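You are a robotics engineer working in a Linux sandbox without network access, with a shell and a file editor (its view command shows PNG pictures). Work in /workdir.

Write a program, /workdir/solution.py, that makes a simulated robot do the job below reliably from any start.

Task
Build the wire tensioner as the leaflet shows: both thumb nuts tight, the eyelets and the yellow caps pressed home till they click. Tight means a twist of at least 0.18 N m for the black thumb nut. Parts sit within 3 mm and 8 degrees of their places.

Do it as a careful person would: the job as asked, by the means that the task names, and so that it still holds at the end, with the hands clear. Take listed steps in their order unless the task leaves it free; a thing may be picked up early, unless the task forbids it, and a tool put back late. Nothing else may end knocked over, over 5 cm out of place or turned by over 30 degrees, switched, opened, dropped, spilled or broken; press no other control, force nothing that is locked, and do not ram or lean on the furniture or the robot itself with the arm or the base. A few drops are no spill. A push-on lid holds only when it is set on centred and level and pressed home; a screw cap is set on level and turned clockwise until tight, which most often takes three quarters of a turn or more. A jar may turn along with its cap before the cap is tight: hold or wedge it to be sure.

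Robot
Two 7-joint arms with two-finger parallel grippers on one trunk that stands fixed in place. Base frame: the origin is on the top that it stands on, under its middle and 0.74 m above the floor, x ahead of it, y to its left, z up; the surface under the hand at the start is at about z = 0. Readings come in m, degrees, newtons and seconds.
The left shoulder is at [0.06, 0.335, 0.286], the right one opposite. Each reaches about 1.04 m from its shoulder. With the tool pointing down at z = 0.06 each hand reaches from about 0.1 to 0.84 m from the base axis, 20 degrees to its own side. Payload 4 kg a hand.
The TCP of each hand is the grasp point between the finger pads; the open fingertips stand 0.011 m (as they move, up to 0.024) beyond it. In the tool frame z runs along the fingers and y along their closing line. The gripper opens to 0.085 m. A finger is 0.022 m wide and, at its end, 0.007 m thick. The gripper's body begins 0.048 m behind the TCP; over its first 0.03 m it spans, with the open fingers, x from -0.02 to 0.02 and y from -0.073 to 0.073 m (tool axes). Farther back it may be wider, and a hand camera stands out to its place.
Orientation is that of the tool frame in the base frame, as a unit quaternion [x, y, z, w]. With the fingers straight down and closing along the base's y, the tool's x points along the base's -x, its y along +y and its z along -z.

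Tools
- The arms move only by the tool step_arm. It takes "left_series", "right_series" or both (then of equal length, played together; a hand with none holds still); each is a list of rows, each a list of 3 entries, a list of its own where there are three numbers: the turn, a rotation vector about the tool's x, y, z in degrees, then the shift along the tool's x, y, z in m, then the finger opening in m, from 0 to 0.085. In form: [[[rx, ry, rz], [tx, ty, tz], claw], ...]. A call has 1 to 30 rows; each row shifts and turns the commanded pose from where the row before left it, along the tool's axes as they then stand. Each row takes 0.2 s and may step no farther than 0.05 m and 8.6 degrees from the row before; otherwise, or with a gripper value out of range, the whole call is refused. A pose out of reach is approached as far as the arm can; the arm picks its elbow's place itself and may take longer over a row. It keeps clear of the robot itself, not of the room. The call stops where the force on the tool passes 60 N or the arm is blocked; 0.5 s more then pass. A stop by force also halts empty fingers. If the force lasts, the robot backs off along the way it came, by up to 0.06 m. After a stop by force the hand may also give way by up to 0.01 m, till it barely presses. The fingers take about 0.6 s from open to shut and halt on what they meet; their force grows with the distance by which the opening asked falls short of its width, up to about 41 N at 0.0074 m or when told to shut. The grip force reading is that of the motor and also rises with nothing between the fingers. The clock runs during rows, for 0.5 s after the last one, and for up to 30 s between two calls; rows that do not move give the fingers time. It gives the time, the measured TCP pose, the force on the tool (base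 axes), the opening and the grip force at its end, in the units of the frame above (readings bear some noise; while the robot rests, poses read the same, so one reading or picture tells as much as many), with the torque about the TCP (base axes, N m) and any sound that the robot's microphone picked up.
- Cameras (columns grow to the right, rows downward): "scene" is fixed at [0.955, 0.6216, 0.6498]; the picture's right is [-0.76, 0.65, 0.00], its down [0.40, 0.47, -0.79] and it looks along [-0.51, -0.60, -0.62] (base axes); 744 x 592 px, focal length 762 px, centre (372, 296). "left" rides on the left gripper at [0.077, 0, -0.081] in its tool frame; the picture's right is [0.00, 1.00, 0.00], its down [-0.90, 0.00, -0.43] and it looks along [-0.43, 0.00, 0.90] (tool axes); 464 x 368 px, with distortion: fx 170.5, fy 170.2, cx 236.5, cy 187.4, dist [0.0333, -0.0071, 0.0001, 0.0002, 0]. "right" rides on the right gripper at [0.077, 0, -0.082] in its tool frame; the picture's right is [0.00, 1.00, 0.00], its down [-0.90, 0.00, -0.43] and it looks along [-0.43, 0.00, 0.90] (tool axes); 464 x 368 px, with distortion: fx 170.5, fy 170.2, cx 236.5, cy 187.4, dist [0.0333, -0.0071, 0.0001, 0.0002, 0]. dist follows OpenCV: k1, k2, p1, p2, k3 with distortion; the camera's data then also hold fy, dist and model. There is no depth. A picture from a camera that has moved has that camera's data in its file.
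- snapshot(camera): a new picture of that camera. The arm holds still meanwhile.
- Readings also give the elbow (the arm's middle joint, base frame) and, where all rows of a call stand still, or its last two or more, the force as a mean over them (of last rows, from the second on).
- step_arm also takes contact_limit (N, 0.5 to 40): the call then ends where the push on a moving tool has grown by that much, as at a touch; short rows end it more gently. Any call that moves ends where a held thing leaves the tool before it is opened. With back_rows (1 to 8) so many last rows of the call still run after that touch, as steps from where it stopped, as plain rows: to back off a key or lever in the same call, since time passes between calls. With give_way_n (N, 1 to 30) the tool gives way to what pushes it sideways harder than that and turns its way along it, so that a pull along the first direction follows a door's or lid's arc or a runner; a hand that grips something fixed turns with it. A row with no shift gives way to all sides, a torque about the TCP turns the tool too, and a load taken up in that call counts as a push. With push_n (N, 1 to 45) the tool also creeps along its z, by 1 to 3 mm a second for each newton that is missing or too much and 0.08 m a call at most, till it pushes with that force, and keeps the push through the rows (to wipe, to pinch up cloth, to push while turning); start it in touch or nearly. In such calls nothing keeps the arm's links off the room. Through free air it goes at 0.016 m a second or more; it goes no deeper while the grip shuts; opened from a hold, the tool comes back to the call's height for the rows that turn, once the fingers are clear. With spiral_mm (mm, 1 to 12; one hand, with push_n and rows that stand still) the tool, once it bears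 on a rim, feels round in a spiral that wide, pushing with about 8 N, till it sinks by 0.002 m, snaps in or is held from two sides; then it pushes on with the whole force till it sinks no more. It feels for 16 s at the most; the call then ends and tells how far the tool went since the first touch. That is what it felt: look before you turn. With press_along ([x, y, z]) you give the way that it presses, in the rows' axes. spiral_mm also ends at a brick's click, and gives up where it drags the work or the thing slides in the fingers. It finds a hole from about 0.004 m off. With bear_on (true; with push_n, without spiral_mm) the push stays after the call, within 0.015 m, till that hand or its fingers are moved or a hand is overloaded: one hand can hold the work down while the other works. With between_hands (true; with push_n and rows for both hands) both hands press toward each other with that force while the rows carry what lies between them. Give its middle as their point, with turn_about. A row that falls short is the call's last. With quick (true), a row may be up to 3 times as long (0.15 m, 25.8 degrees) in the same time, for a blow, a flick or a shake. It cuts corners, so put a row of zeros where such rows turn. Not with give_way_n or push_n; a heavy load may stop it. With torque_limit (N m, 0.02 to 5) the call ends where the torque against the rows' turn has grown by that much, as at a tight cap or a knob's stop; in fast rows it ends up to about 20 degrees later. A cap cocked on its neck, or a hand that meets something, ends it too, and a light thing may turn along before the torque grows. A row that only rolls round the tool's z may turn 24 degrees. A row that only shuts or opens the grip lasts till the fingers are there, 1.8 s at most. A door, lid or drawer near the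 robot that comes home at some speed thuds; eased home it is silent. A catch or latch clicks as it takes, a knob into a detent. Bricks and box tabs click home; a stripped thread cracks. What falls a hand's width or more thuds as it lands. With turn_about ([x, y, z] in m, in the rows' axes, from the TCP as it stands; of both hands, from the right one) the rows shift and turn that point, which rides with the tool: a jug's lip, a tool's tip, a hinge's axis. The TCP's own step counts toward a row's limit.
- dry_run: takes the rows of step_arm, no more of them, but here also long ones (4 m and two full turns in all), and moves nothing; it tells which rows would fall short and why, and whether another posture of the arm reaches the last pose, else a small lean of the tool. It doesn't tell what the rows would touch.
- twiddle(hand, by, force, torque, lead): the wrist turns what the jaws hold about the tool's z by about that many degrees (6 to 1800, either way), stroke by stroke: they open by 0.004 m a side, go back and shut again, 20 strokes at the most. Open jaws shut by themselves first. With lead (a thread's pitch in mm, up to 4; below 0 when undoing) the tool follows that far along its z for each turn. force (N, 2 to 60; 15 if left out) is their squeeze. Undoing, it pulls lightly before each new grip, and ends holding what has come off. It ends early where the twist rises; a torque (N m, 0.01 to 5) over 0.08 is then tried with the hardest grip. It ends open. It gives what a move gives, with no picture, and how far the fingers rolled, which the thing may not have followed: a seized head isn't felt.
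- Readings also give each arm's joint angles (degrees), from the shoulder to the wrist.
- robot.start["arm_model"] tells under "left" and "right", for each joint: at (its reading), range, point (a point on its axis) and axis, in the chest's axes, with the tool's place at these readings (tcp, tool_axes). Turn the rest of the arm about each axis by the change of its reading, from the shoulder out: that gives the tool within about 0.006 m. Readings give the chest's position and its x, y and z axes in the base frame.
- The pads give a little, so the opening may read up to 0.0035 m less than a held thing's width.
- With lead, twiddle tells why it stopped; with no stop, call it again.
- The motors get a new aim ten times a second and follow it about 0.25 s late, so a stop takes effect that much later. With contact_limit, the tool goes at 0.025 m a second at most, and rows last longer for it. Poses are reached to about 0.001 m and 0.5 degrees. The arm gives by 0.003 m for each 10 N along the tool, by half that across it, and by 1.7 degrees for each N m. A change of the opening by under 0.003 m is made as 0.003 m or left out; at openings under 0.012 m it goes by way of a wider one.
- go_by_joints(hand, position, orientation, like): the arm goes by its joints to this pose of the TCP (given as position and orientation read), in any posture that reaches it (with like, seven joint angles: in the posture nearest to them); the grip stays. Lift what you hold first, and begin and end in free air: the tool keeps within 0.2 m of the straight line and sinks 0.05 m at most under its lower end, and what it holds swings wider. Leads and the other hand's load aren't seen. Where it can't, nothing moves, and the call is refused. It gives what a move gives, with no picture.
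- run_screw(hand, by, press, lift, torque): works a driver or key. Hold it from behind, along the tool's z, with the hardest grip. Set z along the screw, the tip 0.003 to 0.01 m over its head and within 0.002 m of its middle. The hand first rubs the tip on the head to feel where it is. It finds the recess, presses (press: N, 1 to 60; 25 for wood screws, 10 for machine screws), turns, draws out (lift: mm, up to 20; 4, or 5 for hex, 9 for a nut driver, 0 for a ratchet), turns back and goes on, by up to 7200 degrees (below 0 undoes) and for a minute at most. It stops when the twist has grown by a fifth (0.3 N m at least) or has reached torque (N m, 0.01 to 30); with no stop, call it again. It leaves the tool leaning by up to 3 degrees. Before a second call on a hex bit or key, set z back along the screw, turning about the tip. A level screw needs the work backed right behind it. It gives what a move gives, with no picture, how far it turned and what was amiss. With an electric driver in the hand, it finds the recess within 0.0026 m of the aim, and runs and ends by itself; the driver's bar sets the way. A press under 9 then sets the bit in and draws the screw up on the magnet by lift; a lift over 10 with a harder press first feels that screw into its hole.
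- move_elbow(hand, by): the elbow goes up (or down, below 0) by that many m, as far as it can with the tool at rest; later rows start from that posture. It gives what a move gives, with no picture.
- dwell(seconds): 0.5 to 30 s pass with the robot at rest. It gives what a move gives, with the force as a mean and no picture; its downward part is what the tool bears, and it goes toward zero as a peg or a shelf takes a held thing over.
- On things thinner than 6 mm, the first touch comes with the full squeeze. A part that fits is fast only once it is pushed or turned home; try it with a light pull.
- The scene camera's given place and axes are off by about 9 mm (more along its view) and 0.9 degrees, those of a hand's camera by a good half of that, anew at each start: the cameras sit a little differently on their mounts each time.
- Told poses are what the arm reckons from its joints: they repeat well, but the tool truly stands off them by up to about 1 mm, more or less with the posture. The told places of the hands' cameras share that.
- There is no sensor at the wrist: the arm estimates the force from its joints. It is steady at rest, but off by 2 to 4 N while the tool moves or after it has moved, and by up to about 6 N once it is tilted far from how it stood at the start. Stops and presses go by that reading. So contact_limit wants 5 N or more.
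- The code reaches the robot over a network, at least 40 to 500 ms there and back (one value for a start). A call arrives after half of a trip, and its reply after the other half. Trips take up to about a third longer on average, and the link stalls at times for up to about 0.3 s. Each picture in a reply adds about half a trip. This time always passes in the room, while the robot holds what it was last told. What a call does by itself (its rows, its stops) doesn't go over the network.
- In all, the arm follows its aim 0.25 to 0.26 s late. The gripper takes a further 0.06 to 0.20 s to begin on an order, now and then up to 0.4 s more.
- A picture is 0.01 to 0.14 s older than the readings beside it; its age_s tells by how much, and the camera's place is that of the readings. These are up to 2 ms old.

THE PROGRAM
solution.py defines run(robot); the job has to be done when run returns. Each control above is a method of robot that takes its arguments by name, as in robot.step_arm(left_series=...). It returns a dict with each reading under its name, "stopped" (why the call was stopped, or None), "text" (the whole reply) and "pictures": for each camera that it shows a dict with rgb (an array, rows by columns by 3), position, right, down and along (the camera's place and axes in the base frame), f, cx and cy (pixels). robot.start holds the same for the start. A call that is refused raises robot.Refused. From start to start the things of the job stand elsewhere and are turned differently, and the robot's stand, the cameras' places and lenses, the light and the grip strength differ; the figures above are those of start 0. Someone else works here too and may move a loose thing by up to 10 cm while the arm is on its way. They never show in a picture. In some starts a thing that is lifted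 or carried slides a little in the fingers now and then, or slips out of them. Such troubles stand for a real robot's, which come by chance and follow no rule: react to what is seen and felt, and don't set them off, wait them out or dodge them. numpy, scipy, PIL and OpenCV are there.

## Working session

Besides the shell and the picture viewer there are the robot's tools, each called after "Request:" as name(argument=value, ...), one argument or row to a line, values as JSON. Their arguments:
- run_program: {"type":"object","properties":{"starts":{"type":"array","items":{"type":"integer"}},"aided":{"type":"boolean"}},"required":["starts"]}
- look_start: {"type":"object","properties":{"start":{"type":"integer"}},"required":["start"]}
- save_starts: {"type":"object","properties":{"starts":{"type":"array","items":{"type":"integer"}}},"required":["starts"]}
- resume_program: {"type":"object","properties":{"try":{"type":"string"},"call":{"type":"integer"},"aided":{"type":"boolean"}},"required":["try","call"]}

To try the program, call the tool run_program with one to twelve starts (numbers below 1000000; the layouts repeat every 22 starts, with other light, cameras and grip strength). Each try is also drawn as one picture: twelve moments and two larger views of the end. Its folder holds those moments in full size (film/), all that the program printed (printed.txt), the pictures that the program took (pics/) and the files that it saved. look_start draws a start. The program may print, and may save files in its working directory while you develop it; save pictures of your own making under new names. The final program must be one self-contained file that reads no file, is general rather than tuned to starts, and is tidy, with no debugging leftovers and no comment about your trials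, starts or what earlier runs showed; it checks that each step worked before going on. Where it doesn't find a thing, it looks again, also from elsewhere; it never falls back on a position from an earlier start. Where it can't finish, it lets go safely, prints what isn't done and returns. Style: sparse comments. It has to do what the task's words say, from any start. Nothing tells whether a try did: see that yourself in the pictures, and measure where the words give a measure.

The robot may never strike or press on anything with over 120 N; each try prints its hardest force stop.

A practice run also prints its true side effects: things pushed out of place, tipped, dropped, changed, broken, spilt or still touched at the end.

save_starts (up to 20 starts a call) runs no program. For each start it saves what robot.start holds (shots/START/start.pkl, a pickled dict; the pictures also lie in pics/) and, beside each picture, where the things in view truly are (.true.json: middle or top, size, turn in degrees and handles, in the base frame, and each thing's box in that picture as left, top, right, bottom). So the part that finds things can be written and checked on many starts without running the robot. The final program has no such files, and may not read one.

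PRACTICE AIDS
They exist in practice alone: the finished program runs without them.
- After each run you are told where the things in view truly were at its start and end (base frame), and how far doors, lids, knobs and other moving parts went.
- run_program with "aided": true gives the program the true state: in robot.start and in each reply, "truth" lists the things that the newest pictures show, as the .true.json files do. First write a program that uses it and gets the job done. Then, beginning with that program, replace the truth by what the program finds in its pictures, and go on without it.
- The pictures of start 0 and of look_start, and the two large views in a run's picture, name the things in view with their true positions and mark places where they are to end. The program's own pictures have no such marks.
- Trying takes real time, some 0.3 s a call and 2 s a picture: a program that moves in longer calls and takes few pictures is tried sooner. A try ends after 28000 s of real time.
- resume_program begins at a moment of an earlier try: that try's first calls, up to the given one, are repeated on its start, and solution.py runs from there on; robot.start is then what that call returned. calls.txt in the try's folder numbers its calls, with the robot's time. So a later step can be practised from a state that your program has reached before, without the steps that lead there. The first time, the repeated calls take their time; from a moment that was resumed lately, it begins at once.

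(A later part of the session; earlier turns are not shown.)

```bash
cd /workdir; sed -n 330,820p src/e_job.py
```

```text
        return views

    def follow_plate(self, arm):
        """A picture for work on the plate, which is measured anew in it."""
        view, bench = self.look(arm), self.bench
        beside_hand = shrunk(view.image.max(2) > 70, 5) | shrunk(view.ground, 3)
        outline = PLATE_OUTLINE[view.read(beside_hand, carry(bench.plate, PLATE_OUTLINE[:, :3]))[0]]
        rough = fit([view], outline, bench.plate, (12, 6, 3))[0]
        plate, support, mount = fit([view], outline, rough, (2, 1.5), play=.25)
        if self.plate_moved or support < .35:
            self.plate_moved = True
            raise Retry('the plate is not where it was')
        bench.plate = plate
        view.remount(mount)
        if any(step.kind == 'lever' for step in bench.fitted):
            lever, support = fit([view], KINDS['lever'].outline, plate @ LEVER_SEAT, (3, 2, 1.5))
            bench.lever = inv(plate) @ lever if support > .3 else bench.lever
        return view

    def find_plate_again(self, arm):
        try:
            self.locate_plate(arm, play=.25)
        except Retry:
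            rough = find_plate([self.scene()])
            self.bench.plate = self.bench.plate if rough is None else rough
            raise

    def miss(self, place):
        """Notes where a part was last, so that a fresh search begins there."""
        self.lost_at, self.searched = place, None

    def examine(self, thing, name):
        """Finds out from close by whether a thing is a part of this kind, and how it lies."""
        bench, kind = self.bench, KINDS[name]
        views = self.views_round(thing, kind.length * MM) if thing.doubt < 4 else []
        pose, support = lie_of(views, name, thing.middle, bench.above_ground) if views else (None, 0)
        thing.askew = False
        if support > (.42 if kind.colour == 'plain' else .2):
            ground = bench.ground_at(pose[:3, 3])
            thing.askew = bool(thing.doubt or pose[2, 2] < .98 or abs(pose[2, 3] - ground) > 3.5 * MM)
            thing.pose = pose if thing.askew else frame(*pose[:2, 3], ground, 0 if kind.is_round else yaw_of(pose))
            thing.kind, thing.colour, thing.prisms = name, kind.colour, kind.prisms
            thing.seen_from, thing.support = .1, 1.
            bench.things = [other for other in bench.things if other is not thing and (
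                other.checked or distance_to([thing.solid], other.middle) > 12 * MM)] + [thing]
        elif views or thing.doubt:
            thing.kind = None
        thing.checked = True

    def take_stock(self, name, enough):
        """Examines what may be parts of this kind till there are enough; returns how many there are."""
        def count():
            return sum(thing.checked for thing in self.bench.of_kind(name))

        kind, origin = KINDS[name], self.bench.plate if self.lost_at is None else self.lost_at
        for _ in range(4):
            suspects = [thing for thing in self.bench.things if not thing.checked and thing.kind in (None, name)
                        and thing.colour == kind.colour and thing.prisms[0][2:4].max() < (.7 * kind.length + 12) * MM]
            if suspects and count() < enough:
                self.examine(min(suspects, key=lambda thing: gap(thing.pose, origin) + (not thing.kind)), name)
        return count()

    def search(self, name, known):
        bench = self.bench
        self.searched = bench.sought = name
        bench.unseen[:] = 1
        focus, spread = (bench.plate, .45) if self.lost_at is None else (self.lost_at, .1)
        self.survey(lambda _: self.take_stock(name, known + 1) > known, focus[:3, 3] * (1, 1, 0), spread)
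        bench.sought = None
        bench.things = [thing for thing in bench.things if thing.kind and thing.checked or not thing.is_raised]

    def get_bearings(self):
        bench = self.bench
        views = [self.scene()] + [arm.first_view for arm in self.arms]
        bench.leaflet = find_leaflet(views)
        self.pilot.choose_parking()
        for arm in self.arms:
            arm.unwind()
            arm.lift_elbow()
        views += self.survey(lambda more: find_plate(views + more) is not None, (.4, 0, 0))
        bench.plate = find_plate(views)
        if bench.plate is None:
            raise Retry('the plate is not to be seen')
        for arm in self.arms:
            views += self.locate_plate(arm, play=1.)
            arm.first_view.remount(arm.mount)
        leaflet = find_leaflet(views)
        bench.leaflet = bench.leaflet if leaflet is None else leaflet
        self.pilot.choose_parking()
        self.survey(lambda _: all(len(bench.of_kind(kind)) >= bench.wanted(kind) for kind in KINDS), bench.plate[:3, 3])
        bench.footholds += [thing.pose[:2, 3] for thing in bench.things if thing.kind] + [bench.plate[:2, 3]]
        for thing in bench.things:
            thing.checked = bool(thing.kind)

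    # ---- taking and putting down

    def seat_efforts(self, arm, step, choices):
        seats = self.bench.seat(step) @ KINDS[step.kind].turns
        return self.pilot.grip_efforts(arm, seats, choices, step) + max(self.tries[arm, step] - 1, 0)

    def picks(self, step):
        """The easiest ways to take each part to the seat, or else to a place from which that is easy."""
        bench, kind = self.bench, KINDS[step.kind]
        onward = {arm: self.seat_efforts(arm, step, kind.fitting).min(1) + [grip.penalty for grip in kind.fitting]
                  for arm in self.arms}
        detour = 2.5 + min(efforts.min() for efforts in onward.values())
        for thing in bench.of_kind(step.kind):
            ways = [(False, kind.moving, kind.turns)] + [(True, kind.fitting, kind.turns)] * int(bench.lies_free(thing))
            if thing.askew:
                flips = frame(z=np.array([0, kind.prisms[0][5:].sum()]), roll=[0, 180])[:1 + kind.reversible]
                ways = [(False, righting_grips(kind, thing.pose @ flip), flip[None]) for flip in flips]
            for (direct, choices, turns), arm in product(ways, self.arms):
                if not choices or not thing.checked:
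                    continue
                efforts = self.pilot.grip_efforts(arm, thing.pose @ turns, choices, target=thing)
                efforts += (onward[arm] if direct else np.array([detour + grip.penalty for grip in choices]))[:, None]
                i, j = np.unravel_index(efforts.argmin(), efforts.shape)
                urgent = thing.is_raised or thing.askew
                effort = efforts[i, j] + .4 * self.pilot.is_parked(arm) + thing.doubt - 6 * urgent
                if np.isfinite(effort):
                    yield Pick(arm, thing, choices[i], turns[j], direct, effort)

    def choose_pick(self, step):
        bench = self.bench
        known = self.take_stock(step.kind, bench.wanted(step.kind))
        if known < (1 if self.searched == step.kind else bench.wanted(step.kind)):
            self.search(step.kind, known)
        must_drag = self.balks % 3 == 2
        for bench.slack in SLACKS[:1] if must_drag else SLACKS:
            picks = list(self.picks(step))
            if picks:
                return min(picks, key=lambda pick: pick.effort)
        parts = [thing for thing in bench.of_kind(step.kind) if thing.checked]
        self.balks += 1
        if parts and must_drag:
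            self.drag(parts[0])
        else:
            bench.things = [thing for thing in bench.things if thing not in parts and (
                thing.kind and bench.wanted(thing.kind)
                or parts and min(gap(thing.pose, part.pose) for part in parts) > .12)]
            self.plate_moved = True
        raise Retry(f'found no {step.kind} that can be taken and fitted')

    def drags(self, thing):
        """The easiest arm and tool pose for each stroke on a part that can be done."""
        bench, hands = self.bench, fingertips()
        for bench.slack in (SLACKS[0], SLACKS[-1]):
            for on_top, places, way in bench.strokes(thing):
                touch = np.concatenate([frame(*place) @ hands for place in places])
                above = np.stack([approach(touch)[0], raised(touch, 25 * MM), raised(touch, 3 * MM * on_top)])
                along = np.stack([frame(*share * way) @ touch for share in (0, .25, .5, .75, 1)])
                dislike = 15 * norm(touch[:, 2, :2], axis=1) + np.arange(len(touch)) // len(hands) / 2
                efforts = np.array([self.pilot.effort(arm, above, 0., thing) + dislike for arm in self.arms])
                for arm, effort in zip(self.arms, efforts):
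                    able = np.isfinite(effort)
                    if able.any():
                        effort[able] += self.pilot.effort(arm, along[:, able], 0.) / 2
                if np.isfinite(efforts.min()):
                    i, j = np.unravel_index(efforts.argmin(), efforts.shape)
                    yield self.arms[i], touch[j], frame(*way), on_top

    def drag(self, thing):
        """Slides a part that is hemmed in toward the open with the shut fingertips, each time by another stroke."""
        self.bench.things.remove(thing)
        self.miss(thing.pose)
        options = list(islice(self.drags(thing), 1 + (self.balks - 1) // 3 % 3))
        if not options:
            raise Retry(f'the {thing.kind} is out of reach')
        arm, touch, shift, on_top = options[-1]
        arm.claw = 0
        self.pilot.travel(arm, approach(touch)[0])
        self.pilot.travel(arm, raised(touch, 25 * MM), touch)
        for _ in range(2):
            arm.feel(raised(touch, -8 * MM * on_top))
        if on_top:
            pressing = raised(arm.aim, -2 * MM)
            arm.play([pressing] + line(pressing, shift @ pressing, 4 * MM))
        else:
            arm.feel(shift @ arm.aim)
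        self.bench.things.append(replace(thing, pose=shift @ thing.pose, checked=False, askew=False, doubt=0))
        arm.aim = arm.pose
        arm.move(approach(arm.pose)[0])

    def balk(self, arm, pose, reason):
        self.pilot.shunned.append((arm.side, pose))
        self.balks += 1
        raise Retry(reason)

    def aim_at(self, pick):
        """Goes near the part and sees exactly where it is; returns the stops on the way down to it."""
        arm, thing, bench = pick.arm, pick.thing, self.bench
        name, kind, planned = thing.kind, KINDS[thing.kind], pick.pose
        arm.claw = pick.grip.opening
        self.pilot.travel(arm, approach(planned)[0])
        view = self.look(arm)
        if thing not in bench.things or thing.kind != name:
            self.miss(thing.pose)
            raise Retry(f'the {name} is not where it was')
        if not thing.askew:
            pose, support = fit([view], kind.outline, thing.pose, (1.5, 1.5) if thing in self.shown else (6, 3, 1.5),
                                (0, 1) if kind.is_round else (0, 1, 5))
            if thing not in self.shown and support < .55:
                thing.distrust()
                raise Retry(f'the {name} does not look as it should')
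            thing.pose = pose
        stops = approach(pick.pose)
        if (norm(turn(planned, pick.pose)) > 15 or pick.direct and not bench.lies_free(thing)
                or np.isinf(self.pilot.effort(arm, stops[:, None], pick.grip.opening, thing)[0])):
            self.balk(arm, planned, f'the {name} needs another grip')
        return stops

    def take(self, pick):
        arm, thing, grip, bench = pick.arm, pick.thing, pick.grip, self.bench
        name, kind, stops = thing.kind, KINDS[thing.kind], self.aim_at(pick)
        self.pilot.travel(arm, *stops[1:])
        for _ in range(2):
            if not arm.is_at(stops[2]):
                arm.feel(stops[2])
        if not arm.is_at(stops[2]):
            thing.checked = not thing.askew
            self.balk(arm, stops[2], f'something is in the way of the fingers at the {name}')
        arm.set_claw(0)
        soft = name in LOOKALIKE and grip.width / 3 < arm.opening < grip.width - 3.5 * MM
        if not (soft or -3.5 * MM < arm.opening - grip.width < 2 * MM):
            thing.distrust()
            arm.set_claw(grip.opening)
            self.balk(arm, stops[2], f'the fingers missed the {name}')
        if name in LOOKALIKE and grip.width > 2 * kind.height:
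            thing.kind, thing.felt = 'pad' if soft else 'disc', True
        if thing.kind != name:
            arm.set_claw(grip.opening)
            bench.sort_lookalikes()
            raise Retry(f'that is a {thing.kind}')
        in_hand = inv(grip.pose)
        in_hand[[0, 2], 3] = (inv(arm.pose) @ thing.pose @ pick.turn)[[0, 2], 3]
        bench.things.remove(thing)
        arm.load = Load(name, grip, in_hand, arm.opening, sure=not thing.askew or (thing.pose @ pick.turn)[2, 2] > .95)
        if pick.direct:
            arm.load.pixels = arm.view().margin(kind, arm.pose @ in_hand)
        if arm.is_caught():
            raise Retry(f'the {name} is stuck fast')
        self.pilot.rise(arm)
        bench.slack = self.balks = 0

    def set_aside(self, arm, step):
        """Puts the held part on a free place from which it is easy to fit."""
        bench, pilot, load, kind = self.bench, self.pilot, arm.load, KINDS[arm.load.kind]
        onward = {hand: self.seat_efforts(hand, step, kind.fitting).min(1) for hand in self.arms}
        spots = bench.free_spots((kind.length / 2 + 25) * MM)
        reach = np.array([norm(spots - hand.chain.shoulder * (1, 1, 0), axis=1) for hand in self.arms])
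        spots = spots[np.argsort((abs(reach - .5) ** 2).sum(0) * 10 + .3 * norm(spots - arm.pose[:3, 3], axis=1))]
        best_effort, best = np.inf, None
        for i, spot in enumerate(spots[::len(spots) // 40 + 1]):
            poses = frame(*spot, np.arange(0, 360, 15))
            down = pilot.grip_efforts(arm, poses @ load.grip.rest, [load.grip])[0]
            again = np.min([(pilot.grip_efforts(hand, poses, kind.fitting) + onward[hand][:, None]).min(0)
                            + .4 * (hand is not arm) for hand in self.arms], axis=0)
            efforts = down + np.minimum(again.min() if kind.is_round else again, 12 + i)
            if efforts.min() < best_effort:
                best_effort, best = efforts.min(), poses[efforts.argmin()]
            if best_effort < min(effort.min() for effort in onward.values()) + 2 + .15 * i:
                break
        if best is None:
            raise Retry(f'no free place for the {load.kind}')
        stops = approach(best @ load.grip.rest @ inv(load.pose))
        pilot.travel(arm, stops[0])
        self.look(arm)
        if distance_to(bench.solids(), carry(best, kind.outline[:, :3])).min() < 10 * MM:
            self.balk(arm, stops[2], 'the free place is taken')
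        pilot.travel(arm, *stops[1:])
        for _ in range(2):
            if arm.pose[2, 3] > stops[2, 2, 3] + 3 * MM:
                arm.feel(raised(stops[2], -MM))
        arm.let_go()
        bench.things.append(Thing(load.kind, kind.colour, best, kind.prisms, .3, 1., 1., felt=True, checked=load.sure))
        arm.move(stops[1])
        pilot.travel(arm, stops[0])
        self.look(arm)

    # ---- fitting

    def thread_on(self, arm, step, seated):
        """Lowers the held part onto its post or into its slot, dabbing round for the hole where it stands on top."""
        entry, rest = raised(seated, step.entry), raised(seated, step.rest)
        arm.move(raised(entry, 4 * MM), within=.4 * MM)
        if step.kind in SHALLOW:
            beside = arm.dab(entry @ frame(y=5 * MM))
            return arm.search(raised(entry, -beside), SHALLOW[step.kind], 30)
        for _ in range(6):
            arm.feel(raised(arm.aim, rest[2, 3] - arm.aim[2, 3] - 2 * MM))
            if arm.pose[2, 3] - rest[2, 3] < min(5 * MM, (step.entry - step.rest) / 2):
                return True
            level = raised(arm.aim, arm.pose[2, 3] - arm.aim[2, 3])
            if not arm.search(level, 1.3 * MM, 30 if level[2, 3] > entry[2, 3] - 4 * MM else 8):
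                break
        return False

    def insert(self, arm, step):
        """Sets the held part in its place, and presses it home if it is one that clicks."""
        bench, kind = self.bench, KINDS[step.kind]
        for bench.slack in SLACKS:
            efforts = self.seat_efforts(arm, step, [arm.load.grip])[0]
            if np.isfinite(efforts.min()):
                break
        else:
            raise Retry('the seat is out of reach with this grip')
        hold = kind.turns[efforts.argmin()] @ inv(arm.load.pose)
        self.pilot.look_down(arm, approach(bench.seat(step) @ hold, step)[0])
        uncovered = self.follow_plate(arm).ground & arm.load.pixels
        if uncovered.sum() > 25 and self.slides[step] < 3:
            self.slides[step] += 1
            raise Retry(f'the {step.kind} has slid in the fingers')
        above, seated = approach(bench.seat(step) @ hold, step)
        self.pilot.travel(arm, above, seated)
        arm.clicked = False
        is_on = self.thread_on(arm, step, seated)
        if is_on and step.kind in CLICKING:
            arm.press(26, seated[2, 3] - 2 * MM)
            is_on = arm.clicked or arm.pose[2, 3] - seated[2, 3] < step.rest + 1.5 * MM
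        if not is_on:
            raise Retry(f'the {step.name} does not go on')
        arm.let_go()
        bench.fitted.append(step)
        arm.move(above)
        self.clicked += [step] * arm.clicked

    def write_off(self, step):
        self.bench.fitted.remove(step)
        self.miss(self.bench.seat(step))
        raise Retry(f'the {step.name} has not stayed on')

    def shows_on_seat(self, step, view):
        seat = self.bench.seat(step)
        pose, support = fit([view], KINDS[step.kind].outline, seat, (2, 1.5), (2,), any_tone=True)
        return support > .4 and gap(pose, seat) < 4 * MM

    def confirm(self, step):
        """Looks whether the part sits on its seat, in doubt also from elsewhere."""
        seat = self.bench.seat(step)
        arm = min(self.arms, key=lambda arm: gap(arm.pose, seat))
        self.pilot.look_down(arm, tool_frame(*raised(seat, max(step.entry, .015) + .034)[:3, 3], yaw_of(arm.pose), 0))
        if not (self.shows_on_seat(step, self.follow_plate(arm))
                or any(self.shows_on_seat(step, view) for view in self.views_of_plate(arm, seat))):
            self.write_off(step)

    def go_over(self, step, choices, whole_turn=False):
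        """Brings an empty hand over a fitted part; returns it and its pose for work there."""
        upright = frame(yaw=np.arange(0, 360, 15))
        if step.kind == 'eyelet':
            upright = frame(pitch=-90) @ frame(6.5 * MM) @ upright
        options = []
        for arm, grip in product(self.arms, choices):
            efforts = self.pilot.grip_efforts(arm, self.bench.seat(step) @ upright, [grip], step)[0]
            efforts += grip.penalty + .4 * self.pilot.is_parked(arm) + 4 * whole_turn * np.isinf(efforts).mean()
            options.append((efforts.min(), arm, upright[efforts.argmin()] @ grip.pose))
        effort, arm, hold = min(options, key=lambda option: option[0])
        if np.isinf(effort):
            raise Retry(f'the {step.name} is out of reach')
        arm.claw = choices[0].opening
        self.pilot.look_down(arm, approach(self.bench.seat(step) @ hold, step)[0])
        self.follow_plate(arm)
        above, seated = approach(self.bench.seat(step) @ hold, step)
        self.pilot.travel(arm, above, seated)
        return arm, seated

    def tighten(self, step):
        grip = KINDS['nut'].fitting[0]
        arm, seated = self.go_over(step, [grip], whole_turn=True)

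        def level_with_nut():
            left_to_go = np.clip(step.rest - self.turned[step] / 360 * THREAD_PITCH * MM, 0, step.rest)
            arm.move(frame(*(raised(seated, left_to_go + MM) - arm.pose)[:3, 3]) @ arm.pose)

        def twiddle(by, **options):
            level_with_nut()
            reply = arm.call('twiddle', hand=arm.side, by=by, lead=np.sign(by) * THREAD_PITCH, **options)
            self.turned[step] += reply['fingers rolled']
            return 'torque' in (arm.stopped or '')

        level_with_nut()
        arm.set_claw(0)
        width = arm.opening
        arm.set_claw(grip.opening)
        if abs(width - grip.width) > 4 * MM:
            self.turned[step] = 0
            self.write_off(step)
        tight = 0
        for call in range(8):
            tight = tight + 1 if twiddle(90 if tight else 800, torque=.3) else 0
            if tight == 2:
                break
            if tight and self.turned[step] < 360 and call < 2:
                # It binds at the top of the thread: back off and start anew.
                twiddle(-180)
                tight = 0
        arm.set_claw(grip.opening)
        arm.move(raised(arm.pose, .07))
        if tight < 2:
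            raise Retry(f'the {step.name} is not tight')

    def push_home(self, step):
        """Presses a part that has not clicked with the shut fingertips."""
        top = 20 if step.kind == 'eyelet' else 14
        arm, seated = self.go_over(step, pushes(top))
        arm.set_claw(0)
        arm.clicked = False
        arm.feel(raised(seated, -MM))
        arm.press(52, seated[2, 3] - 5 * MM)
        depth = seated[2, 3] - arm.pose[2, 3]
        arm.move(raised(arm.pose, .06))
        if arm.clicked:
            self.clicked.append(step)
        elif depth > 3.5 * MM:
            self.write_off(step)

    def tidy_hands(self, step):
        """After a mishap: up, and rid of whatever is held."""
        for arm in self.arms:
            if arm.load and (arm.has_lost_load() or arm.is_caught()):
                if norm((arm.pose @ arm.load.pose - self.bench.seat(step))[:2, 3]) < 8 * MM:
                    self.bench.fitted.append(step)
                self.miss(arm.pose)
                arm.let_go()
            self.pilot.rise(arm)
            if self.plate_moved and not self.pilot.is_parked(arm):
                self.find_plate_again(arm)
            if arm.load:
                arm.load.sure = False
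                self.set_aside(arm, step)

    def put_on(self, step):
        for _ in range(5):
            pick = self.choose_pick(step)
            self.take(pick)
            if pick.direct:
                self.tries[pick.arm, step] += 1
                return self.insert(pick.arm, step)
            self.set_aside(pick.arm, step)
        raise Retry(f'found no grip with which to fit the {step.name}')

    def attempt(self, step):
        self.bench.slack = 0.
        self.tidy_hands(step)
        if step not in self.bench.fitted:
            self.put_on(step)
        if step.kind == 'nut':
            self.tighten(step)
        elif step.kind in CLICKING:
            for _ in range(3):
                if step not in self.clicked:
                    self.push_home(step)
        else:
            self.confirm(step)

    def finish(self):
        for arm in self.arms:
            if arm.load:
                with suppress(Retry):
                    self.tidy_hands(STEPS[len(self.bench.fitted)])
            if arm.load:
                with suppress(Retry):
                    arm.feel(raised(arm.pose, -arm.pose[2, 3]))
                arm.let_go()
        for arm in self.arms:
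            with suppress(Retry):
                if not self.pilot.is_parked(arm):
                    self.pilot.park(arm)


def persist(action, tries):
    for _ in range(tries):
        try:
            action()
            return True
        except (Retry, ValueError, cv2.error) as trouble:
            print(trouble)
    return False


def run(robot):
    builder = Builder(robot)
    left = list(STEPS)
    if persist(builder.get_bearings, 3):
        while left and persist(lambda: builder.attempt(left[0]), 24):
            left.pop(0)
    builder.finish()
    left = [step for step in STEPS if step in left or step.kind in CLICKING and step not in builder.clicked]
    print('not done: ' + ', '.join(step.name for step in left) if left else 'the tensioner is built')
```

```bash
cd /workdir; ls runs | tail -30; ls runs/058_start237; sed -n 85,115p runs/058_start237/calls.txt | cut -c1-400; cat runs/058_start237/printed.txt; cat fk.sh; cat x9h.py; cat devlog.py
```

```text
056_start223
056_start224
056_start225
056_start226
056_start227
056_start228
056_start229
056_start230
056_start232
056_start233
057_start202
057_start204
057_start224
057_start50
058_start234
058_start235
058_start236
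058_start237
058_start238
058_start239
058_start240
058_start241
058_start242
058_start243
058_start244
058_start245
059_start237
060_start237
061_start237
062_start237
calls.txt
film
film.png
pics
printed.txt
solution.py
85 105.2 s step_arm
86 106.0 s step_arm
87 106.8 s step_arm
88 107.7 s step_arm
89 108.5 s step_arm
90 109.9 s step_arm
91 110.7 s step_arm
92 111.5 s step_arm
93 111.6 s dry_run
94 114.2 s step_arm
95 114.3 s snapshot
96 114.5 s dry_run
97 116.4 s step_arm
98 119.4 s step_arm
99 121.1 s step_arm
100 122.0 s step_arm
101 123.0 s step_arm
102 136.4 s step_arm
103 143.0 s go_by_joints
104 144.2 s dry_run
105 145.3 s step_arm
106 147.2 s step_arm
107 151.6 s dry_run
108 152.7 s step_arm
109 153.5 s step_arm
110 154.1 s dry_run
111 157.3 s step_arm
112 158.1 s step_arm
113 160.3 s move_elbow
114 160.4 s snapshot
115 160.6 s dry_run
the left arm was held up: stopped in row 1 (left hand): the arm was blocked (upper arm on something outside); the commanded pose is now the measured one
the left arm was held up: stopped in row 1 (left hand): the arm was blocked (upper arm on something outside); the commanded pose is now the measured one
the fingers missed the pad
the tensioner is built
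#!/bin/bash
# usage: fk.sh starts...
cd /workdir; a=(); b=(); i=0; for n in "$@"; do if ((i++%2)); then b+=($n); else a+=($n); fi; done
python fake.py "${a[@]}" > f0.txt 2>&1 & python fake.py "${b[@]}" > f1.txt 2>&1; wait
cat f0.txt f1.txt | grep -v "^==\|is built" | cut -c1-150 | sed "s,the \(.*\) slipped out of the fingers,SLIP \1,; s,needs another grip,regrip," | uniq -c | awk '{$1=($1>1?"x"$1:"")}1' | awk '{printf "%s;", $0; if ($1=="RESULT") print ""}'


# ---- experiment: go on from a moment of an earlier try
def run(robot):
    start = dict(robot.start); start['arm_model'] = {'left': {'at': [4.62, 7.4, -14.45, 92.89, 1.85, 80.04, 160.75], 'range': [[-175.0, 175.0], [-126.0, 126.0], [-175.0, 175.0], [2.0, 145.0], [-175.0, 175.0], [-117.0, 117.0], [-175.0, 175.0]], 'point': [[0.06, 0.33, -0.1283], [0.0604, 0.3354, 0.0], [0.088, 0.3395, 0.2087], [0.1129, 0.3313, 0.4175], [0.3046, 0.2575, 0.3813], [0.4029, 0.2229, 0.3628], [0.4026, 0.2228, 0.1954]], 'axis': [[0.0, 0.0, -1.0], [0.0806, 0.9968, 0.0], [0.1284, -0.0104, 0.9917], [0.3247, 0.9453, -0.0322], [0.9294, -0.3252, -0.1746], [0.3302, 0.9439, -0.0003], [-0.0016, 0.0002, -1.0]], 'slides': [False, False, False, False, False, False, False], 'tcp': [0.4024, 0.2228, 0.0533], 'tool_axes': [[-1.0, 0.0004, 0.0016], [0.0004, 1.0, 0.0002], [-0.0016, 0.0002, -1.0]]}, 'right': {'at': [-28.67, 30.14, -66.09, 81.84, 27.47, 85.34, 143.34], 'range': [[-175.0, 175.0], [-126.0, 126.0], [-175.0, 175.0], [2.0, 145.0], [-175.0, 175.0], [-117.0, 117.0], [-175.0, 175.0]], 'point': [[0.06, -0.33, -0.1283], [0.0574, -0.3347, 0.0], [0.1471, -0.391, 0.182], [0.2366, -0.437, 0.3668], [0.4004, -0.3086, 0.3533], [0.4851, -0.2456, 0.345], [0.4854, -0.2454, 0.1775]], 'axis': [[0.0, 0.0, 1.0], [0.4798, 0.8774, 0.0], [-0.4406, 0.2409, -0.8648], [-0.4992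, 0.7349, 0.4591], [-0.801, -0.5934, 0.0788], [-0.5953, 0.8035, -0.0008], [-0.0024, -0.0009, 1.0]], 'slides': [False, False, False, False, False, False, False], 'tcp': [0.4858, -0.2452, 0.0355], 'tool_axes': [[-1.0, 0.0021, -0.0024], [0.0021, 1.0, 0.0009], [0.0024, 0.0009, -1.0]]}}
    start['pictures'] = {c: robot.snapshot(camera=c)['pictures'][c] for c in ('left', 'right', 'scene')}
    robot.start = start


# ---- development log
import sys, time, functools, os, pickle, traceback
_log = open('log.txt','w',buffering=1)
_state = {'t': 0, 'n': 0, 't0': time.time(), 'views': [], 'truth': None}
_print = print
def L(*a): _print(f"[{_state['n']} {_state['t']:.0f}s]", *a, file=_log)
def print(*a): L('!!', *a); _log is sys.stdout or _print(f"[{_state['t']:.0f}]", *a)
def P(T): return f"({T[0,3]*1e3:.1f},{T[1,3]*1e3:.1f},{T[2,3]*1e3:.1f} y{yaw_of(T):.1f})"
def TP(T): return f"({T[0,3]*1e3:.0f},{T[1,3]*1e3:.0f},{T[2,3]*1e3:.0f} h{yaw_of(T):.0f} t{np.degrees(np.arcsin(T[2,0])):.0f})"
def wrap(cls, name, before=None, after=None):
    f = getattr(cls, name)
    @functools.wraps(f)
    def g(*a, **k):
        if before: before(*a, **k)
        r = f(*a, **k)
        if after: after(r, *a, **k)
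        return r
    setattr(cls, name, g)
def _call(r, arm, control, **k):
    _state['t'] = r['time']; _state['n'] += 1
    if r.get('truth'): _state['truth'] = r['truth']
    extra = [x[:150] for x in r['text'].split('\n') if x and not (control == 'move_elbow' and 'reach' in x) and not x.startswith(('left_', 'right_', 'time', 'chest', 'left joints', 'right joints'))]
    _press.append((arm.pose[2, 3], arm.force[2]))
    extra = [x for x in extra if 'changed by as much' not in x and 'so far' not in x]
    if extra or control != 'step_arm' or abs(arm.force[2]) > 40:
        L('   ', control, {a: b for a, b in k.items() if a in ('contact_limit', 'push_n', 'by')}, P(arm.pose), 'F', r[arm.side + '_ft_force'], 'op', arm.opening, 'q', np.degrees(arm.joints).round().astype(int).tolist() if control != 'step_arm' or any('reach' in e for e in extra) else '', [e.replace('the force on the tool changed by as much as was asked', 'TOUCH').split('; the comm')[0] for e in extra])
wrap(Arm, 'call', after=_call)
wrap(Arm, 'allows', after=lambda r, arm, poses: r or L('    dry run refused', TP(poses[-1]), arm.robot.dry_run(**{arm.side + '_series': arm.rows(poses[::-(len(poses) // 31 + 1)][::-1])})['text'][:260]))
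wrap(Pilot, 'fly', after=lambda r, s, arm, *a: L('  flew', arm.side, TP(arm.pose), np.degrees(arm.joints).round().astype(int).tolist()))
wrap(Builder, 'attempt', before=lambda s, step: L('STEP', step.name, 'real', round(time.time() - _state['t0'])))
wrap(Builder, 'choose_pick', after=lambda p, s, step: L('  pick', p.arm.side, p.thing.kind, P(p.thing.pose), TP(p.pose), 'direct' if p.direct else 'aside', f'e{p.effort:.1f} s{p.thing.support:.2f} w{p.thing.whiteness:.2f}'))
wrap(Builder, 'take', after=lambda r, s, p: L('  took', P(p.thing.pose), f's{p.thing.support:.2f} op {p.arm.opening*1e3:.1f}', 'in hand', ((p.arm.load.pose - inv(p.grip.pose))[:3, 3] * 1e3).round(1)))
_dabs = []
wrap(Arm, 'dab', after=lambda r, arm, place: _dabs.append(f"{(arm.pose - _state['seated'])[0,3]*1e3:.1f},{(arm.pose - _state['seated'])[1,3]*1e3:.1f}:{r*1e3:.1f}/{arm.force[2]:.0f}"))
wrap(Arm, 'search', after=lambda r, arm, *a: (L('    search', r, ' '.join(_dabs)), _dabs.clear()))
wrap(Builder, 'thread_on', before=lambda s, arm, step, seated: _state.update(seated=seated), after=lambda r, s, arm, step, seated: L('    threaded', r, ((arm.pose - seated)[:3, 3] * 1e3).round(1), 'rest', step.rest * 1e3, 'entry', round(step.entry * 1e3, 1)))
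wrap(Arm, 'feel', after=lambda r, arm, goal: L('    feel', 'touch' if arm.stopped else 'free', ((arm.pose - goal)[:3, 3] * 1e3).round(1), 'F', arm.force[2]))
_press = []
wrap(Arm, 'press', before=lambda arm, *a: _press.clear(), after=lambda r, arm, force, floor: L('    press', force, arm.clicked, ' '.join(f'{(z - floor) * 1e3:.1f}/{f:.0f}' for z, f in _press)))
def _height(s, step, view):
    seat = s.bench.seat(step); pose, support = fit([view], KINDS[step.kind].outline, seat, (2, 1.5), (2,), any_tone=True)
    return f'{(pose - seat)[2, 3] * 1e3:.1f}({support:.2f})'
wrap(Builder, 'shows_on_seat', after=lambda r, s, step, v: L('    height', _height(s, step, v) + ('' if r else '!')))
wrap(Builder, 'follow_plate', after=lambda r, s, arm: L('    plate', P(s.bench.plate), _true_plate(), 'uncovered', (r.ground & arm.load.pixels).sum() if arm.load else '', 'lever', P(inv(LEVER_SEAT) @ s.bench.lever) if s.bench.lever is not LEVER_SEAT else ''))
wrap(Builder, 'locate_plate', after=lambda r, s, arm, *a, **k: L('  located', len(r), P(s.bench.plate), (arm.mount[:3] * 1e3).round(1), np.degrees(arm.mount[3:]).round(2)))
wrap(Builder, 'get_bearings', after=lambda r, s: L('BEARINGS', s.bench.leaflet is not None and P(s.bench.leaflet), '; '.join(f'{t.kind or t.colour} {t.pose[0,3]*1e3:.0f},{t.pose[1,3]*1e3:.0f}' for t in s.bench.things)))
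wrap(Builder, 'set_aside', after=lambda r, s, arm, step: L('  aside', TP(arm.pose)))
wrap(Arm, 'let_go', before=lambda arm: L('    let go, part at', P(arm.pose @ arm.load.pose)))

wrap(Builder, 'examine', after=lambda r, s, t, name: L('  examined', name, '->', t.kind, P(t.pose), 'askew' if t.askew else '', f'tilt {np.degrees(np.arccos(t.pose[2, 2].clip(-1, 1))):.0f} doubt {t.doubt}', [(x['name'][-8:], x['centre'], x['tilt']) for x in _state['truth'] or () if norm(t.middle - x['centre']) < .03]))
wrap(Builder, 'search', before=lambda s, name, known: L('  search for', name, known))
def _true_plate(): return [(t['centre'][:2], t['yaw']) for t in _state['truth'] or () if 'plate' in t['name']]
def _view(arm):
    r = arm.robot.snapshot(camera=arm.side); _state['n'] += 1; _state['truth'] = r.get('truth')
    if _log is not sys.stdout:
        p = dict(r['pictures'][arm.side]); p['rgb'] = cv2.imencode('.png', p['rgb'])[1]
        with open('views.pkl', 'ab') as f: pickle.dump(dict(n=_state['n'], side=arm.side, picture=p, mount=arm.mount, pose=arm.pose, load=arm.load and (arm.load.kind, arm.load.pose), truth=r.get('truth'), where=[s.name for s in traceback.extract_stack()[-12:] if s.name != 'g']), f)
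    return View(r['pictures'][arm.side], arm.mount)
Arm.view = _view
wrap(Builder, 'scene', after=lambda r, s: _state.update(n=_state['n'] + 1))
_drags = Builder.drags
def _logged(s, t):
    for x in _drags(s, t):
        L('  stroke', x[0].side, 'top' if x[3] else 'behind', TP(x[1]), f'r{np.degrees(np.arcsin(x[1][2, 1])):.0f}', (x[2][:2, 3] * 1e3).round(), 'slack', s.bench.slack); yield x
Builder.drags = _logged
```

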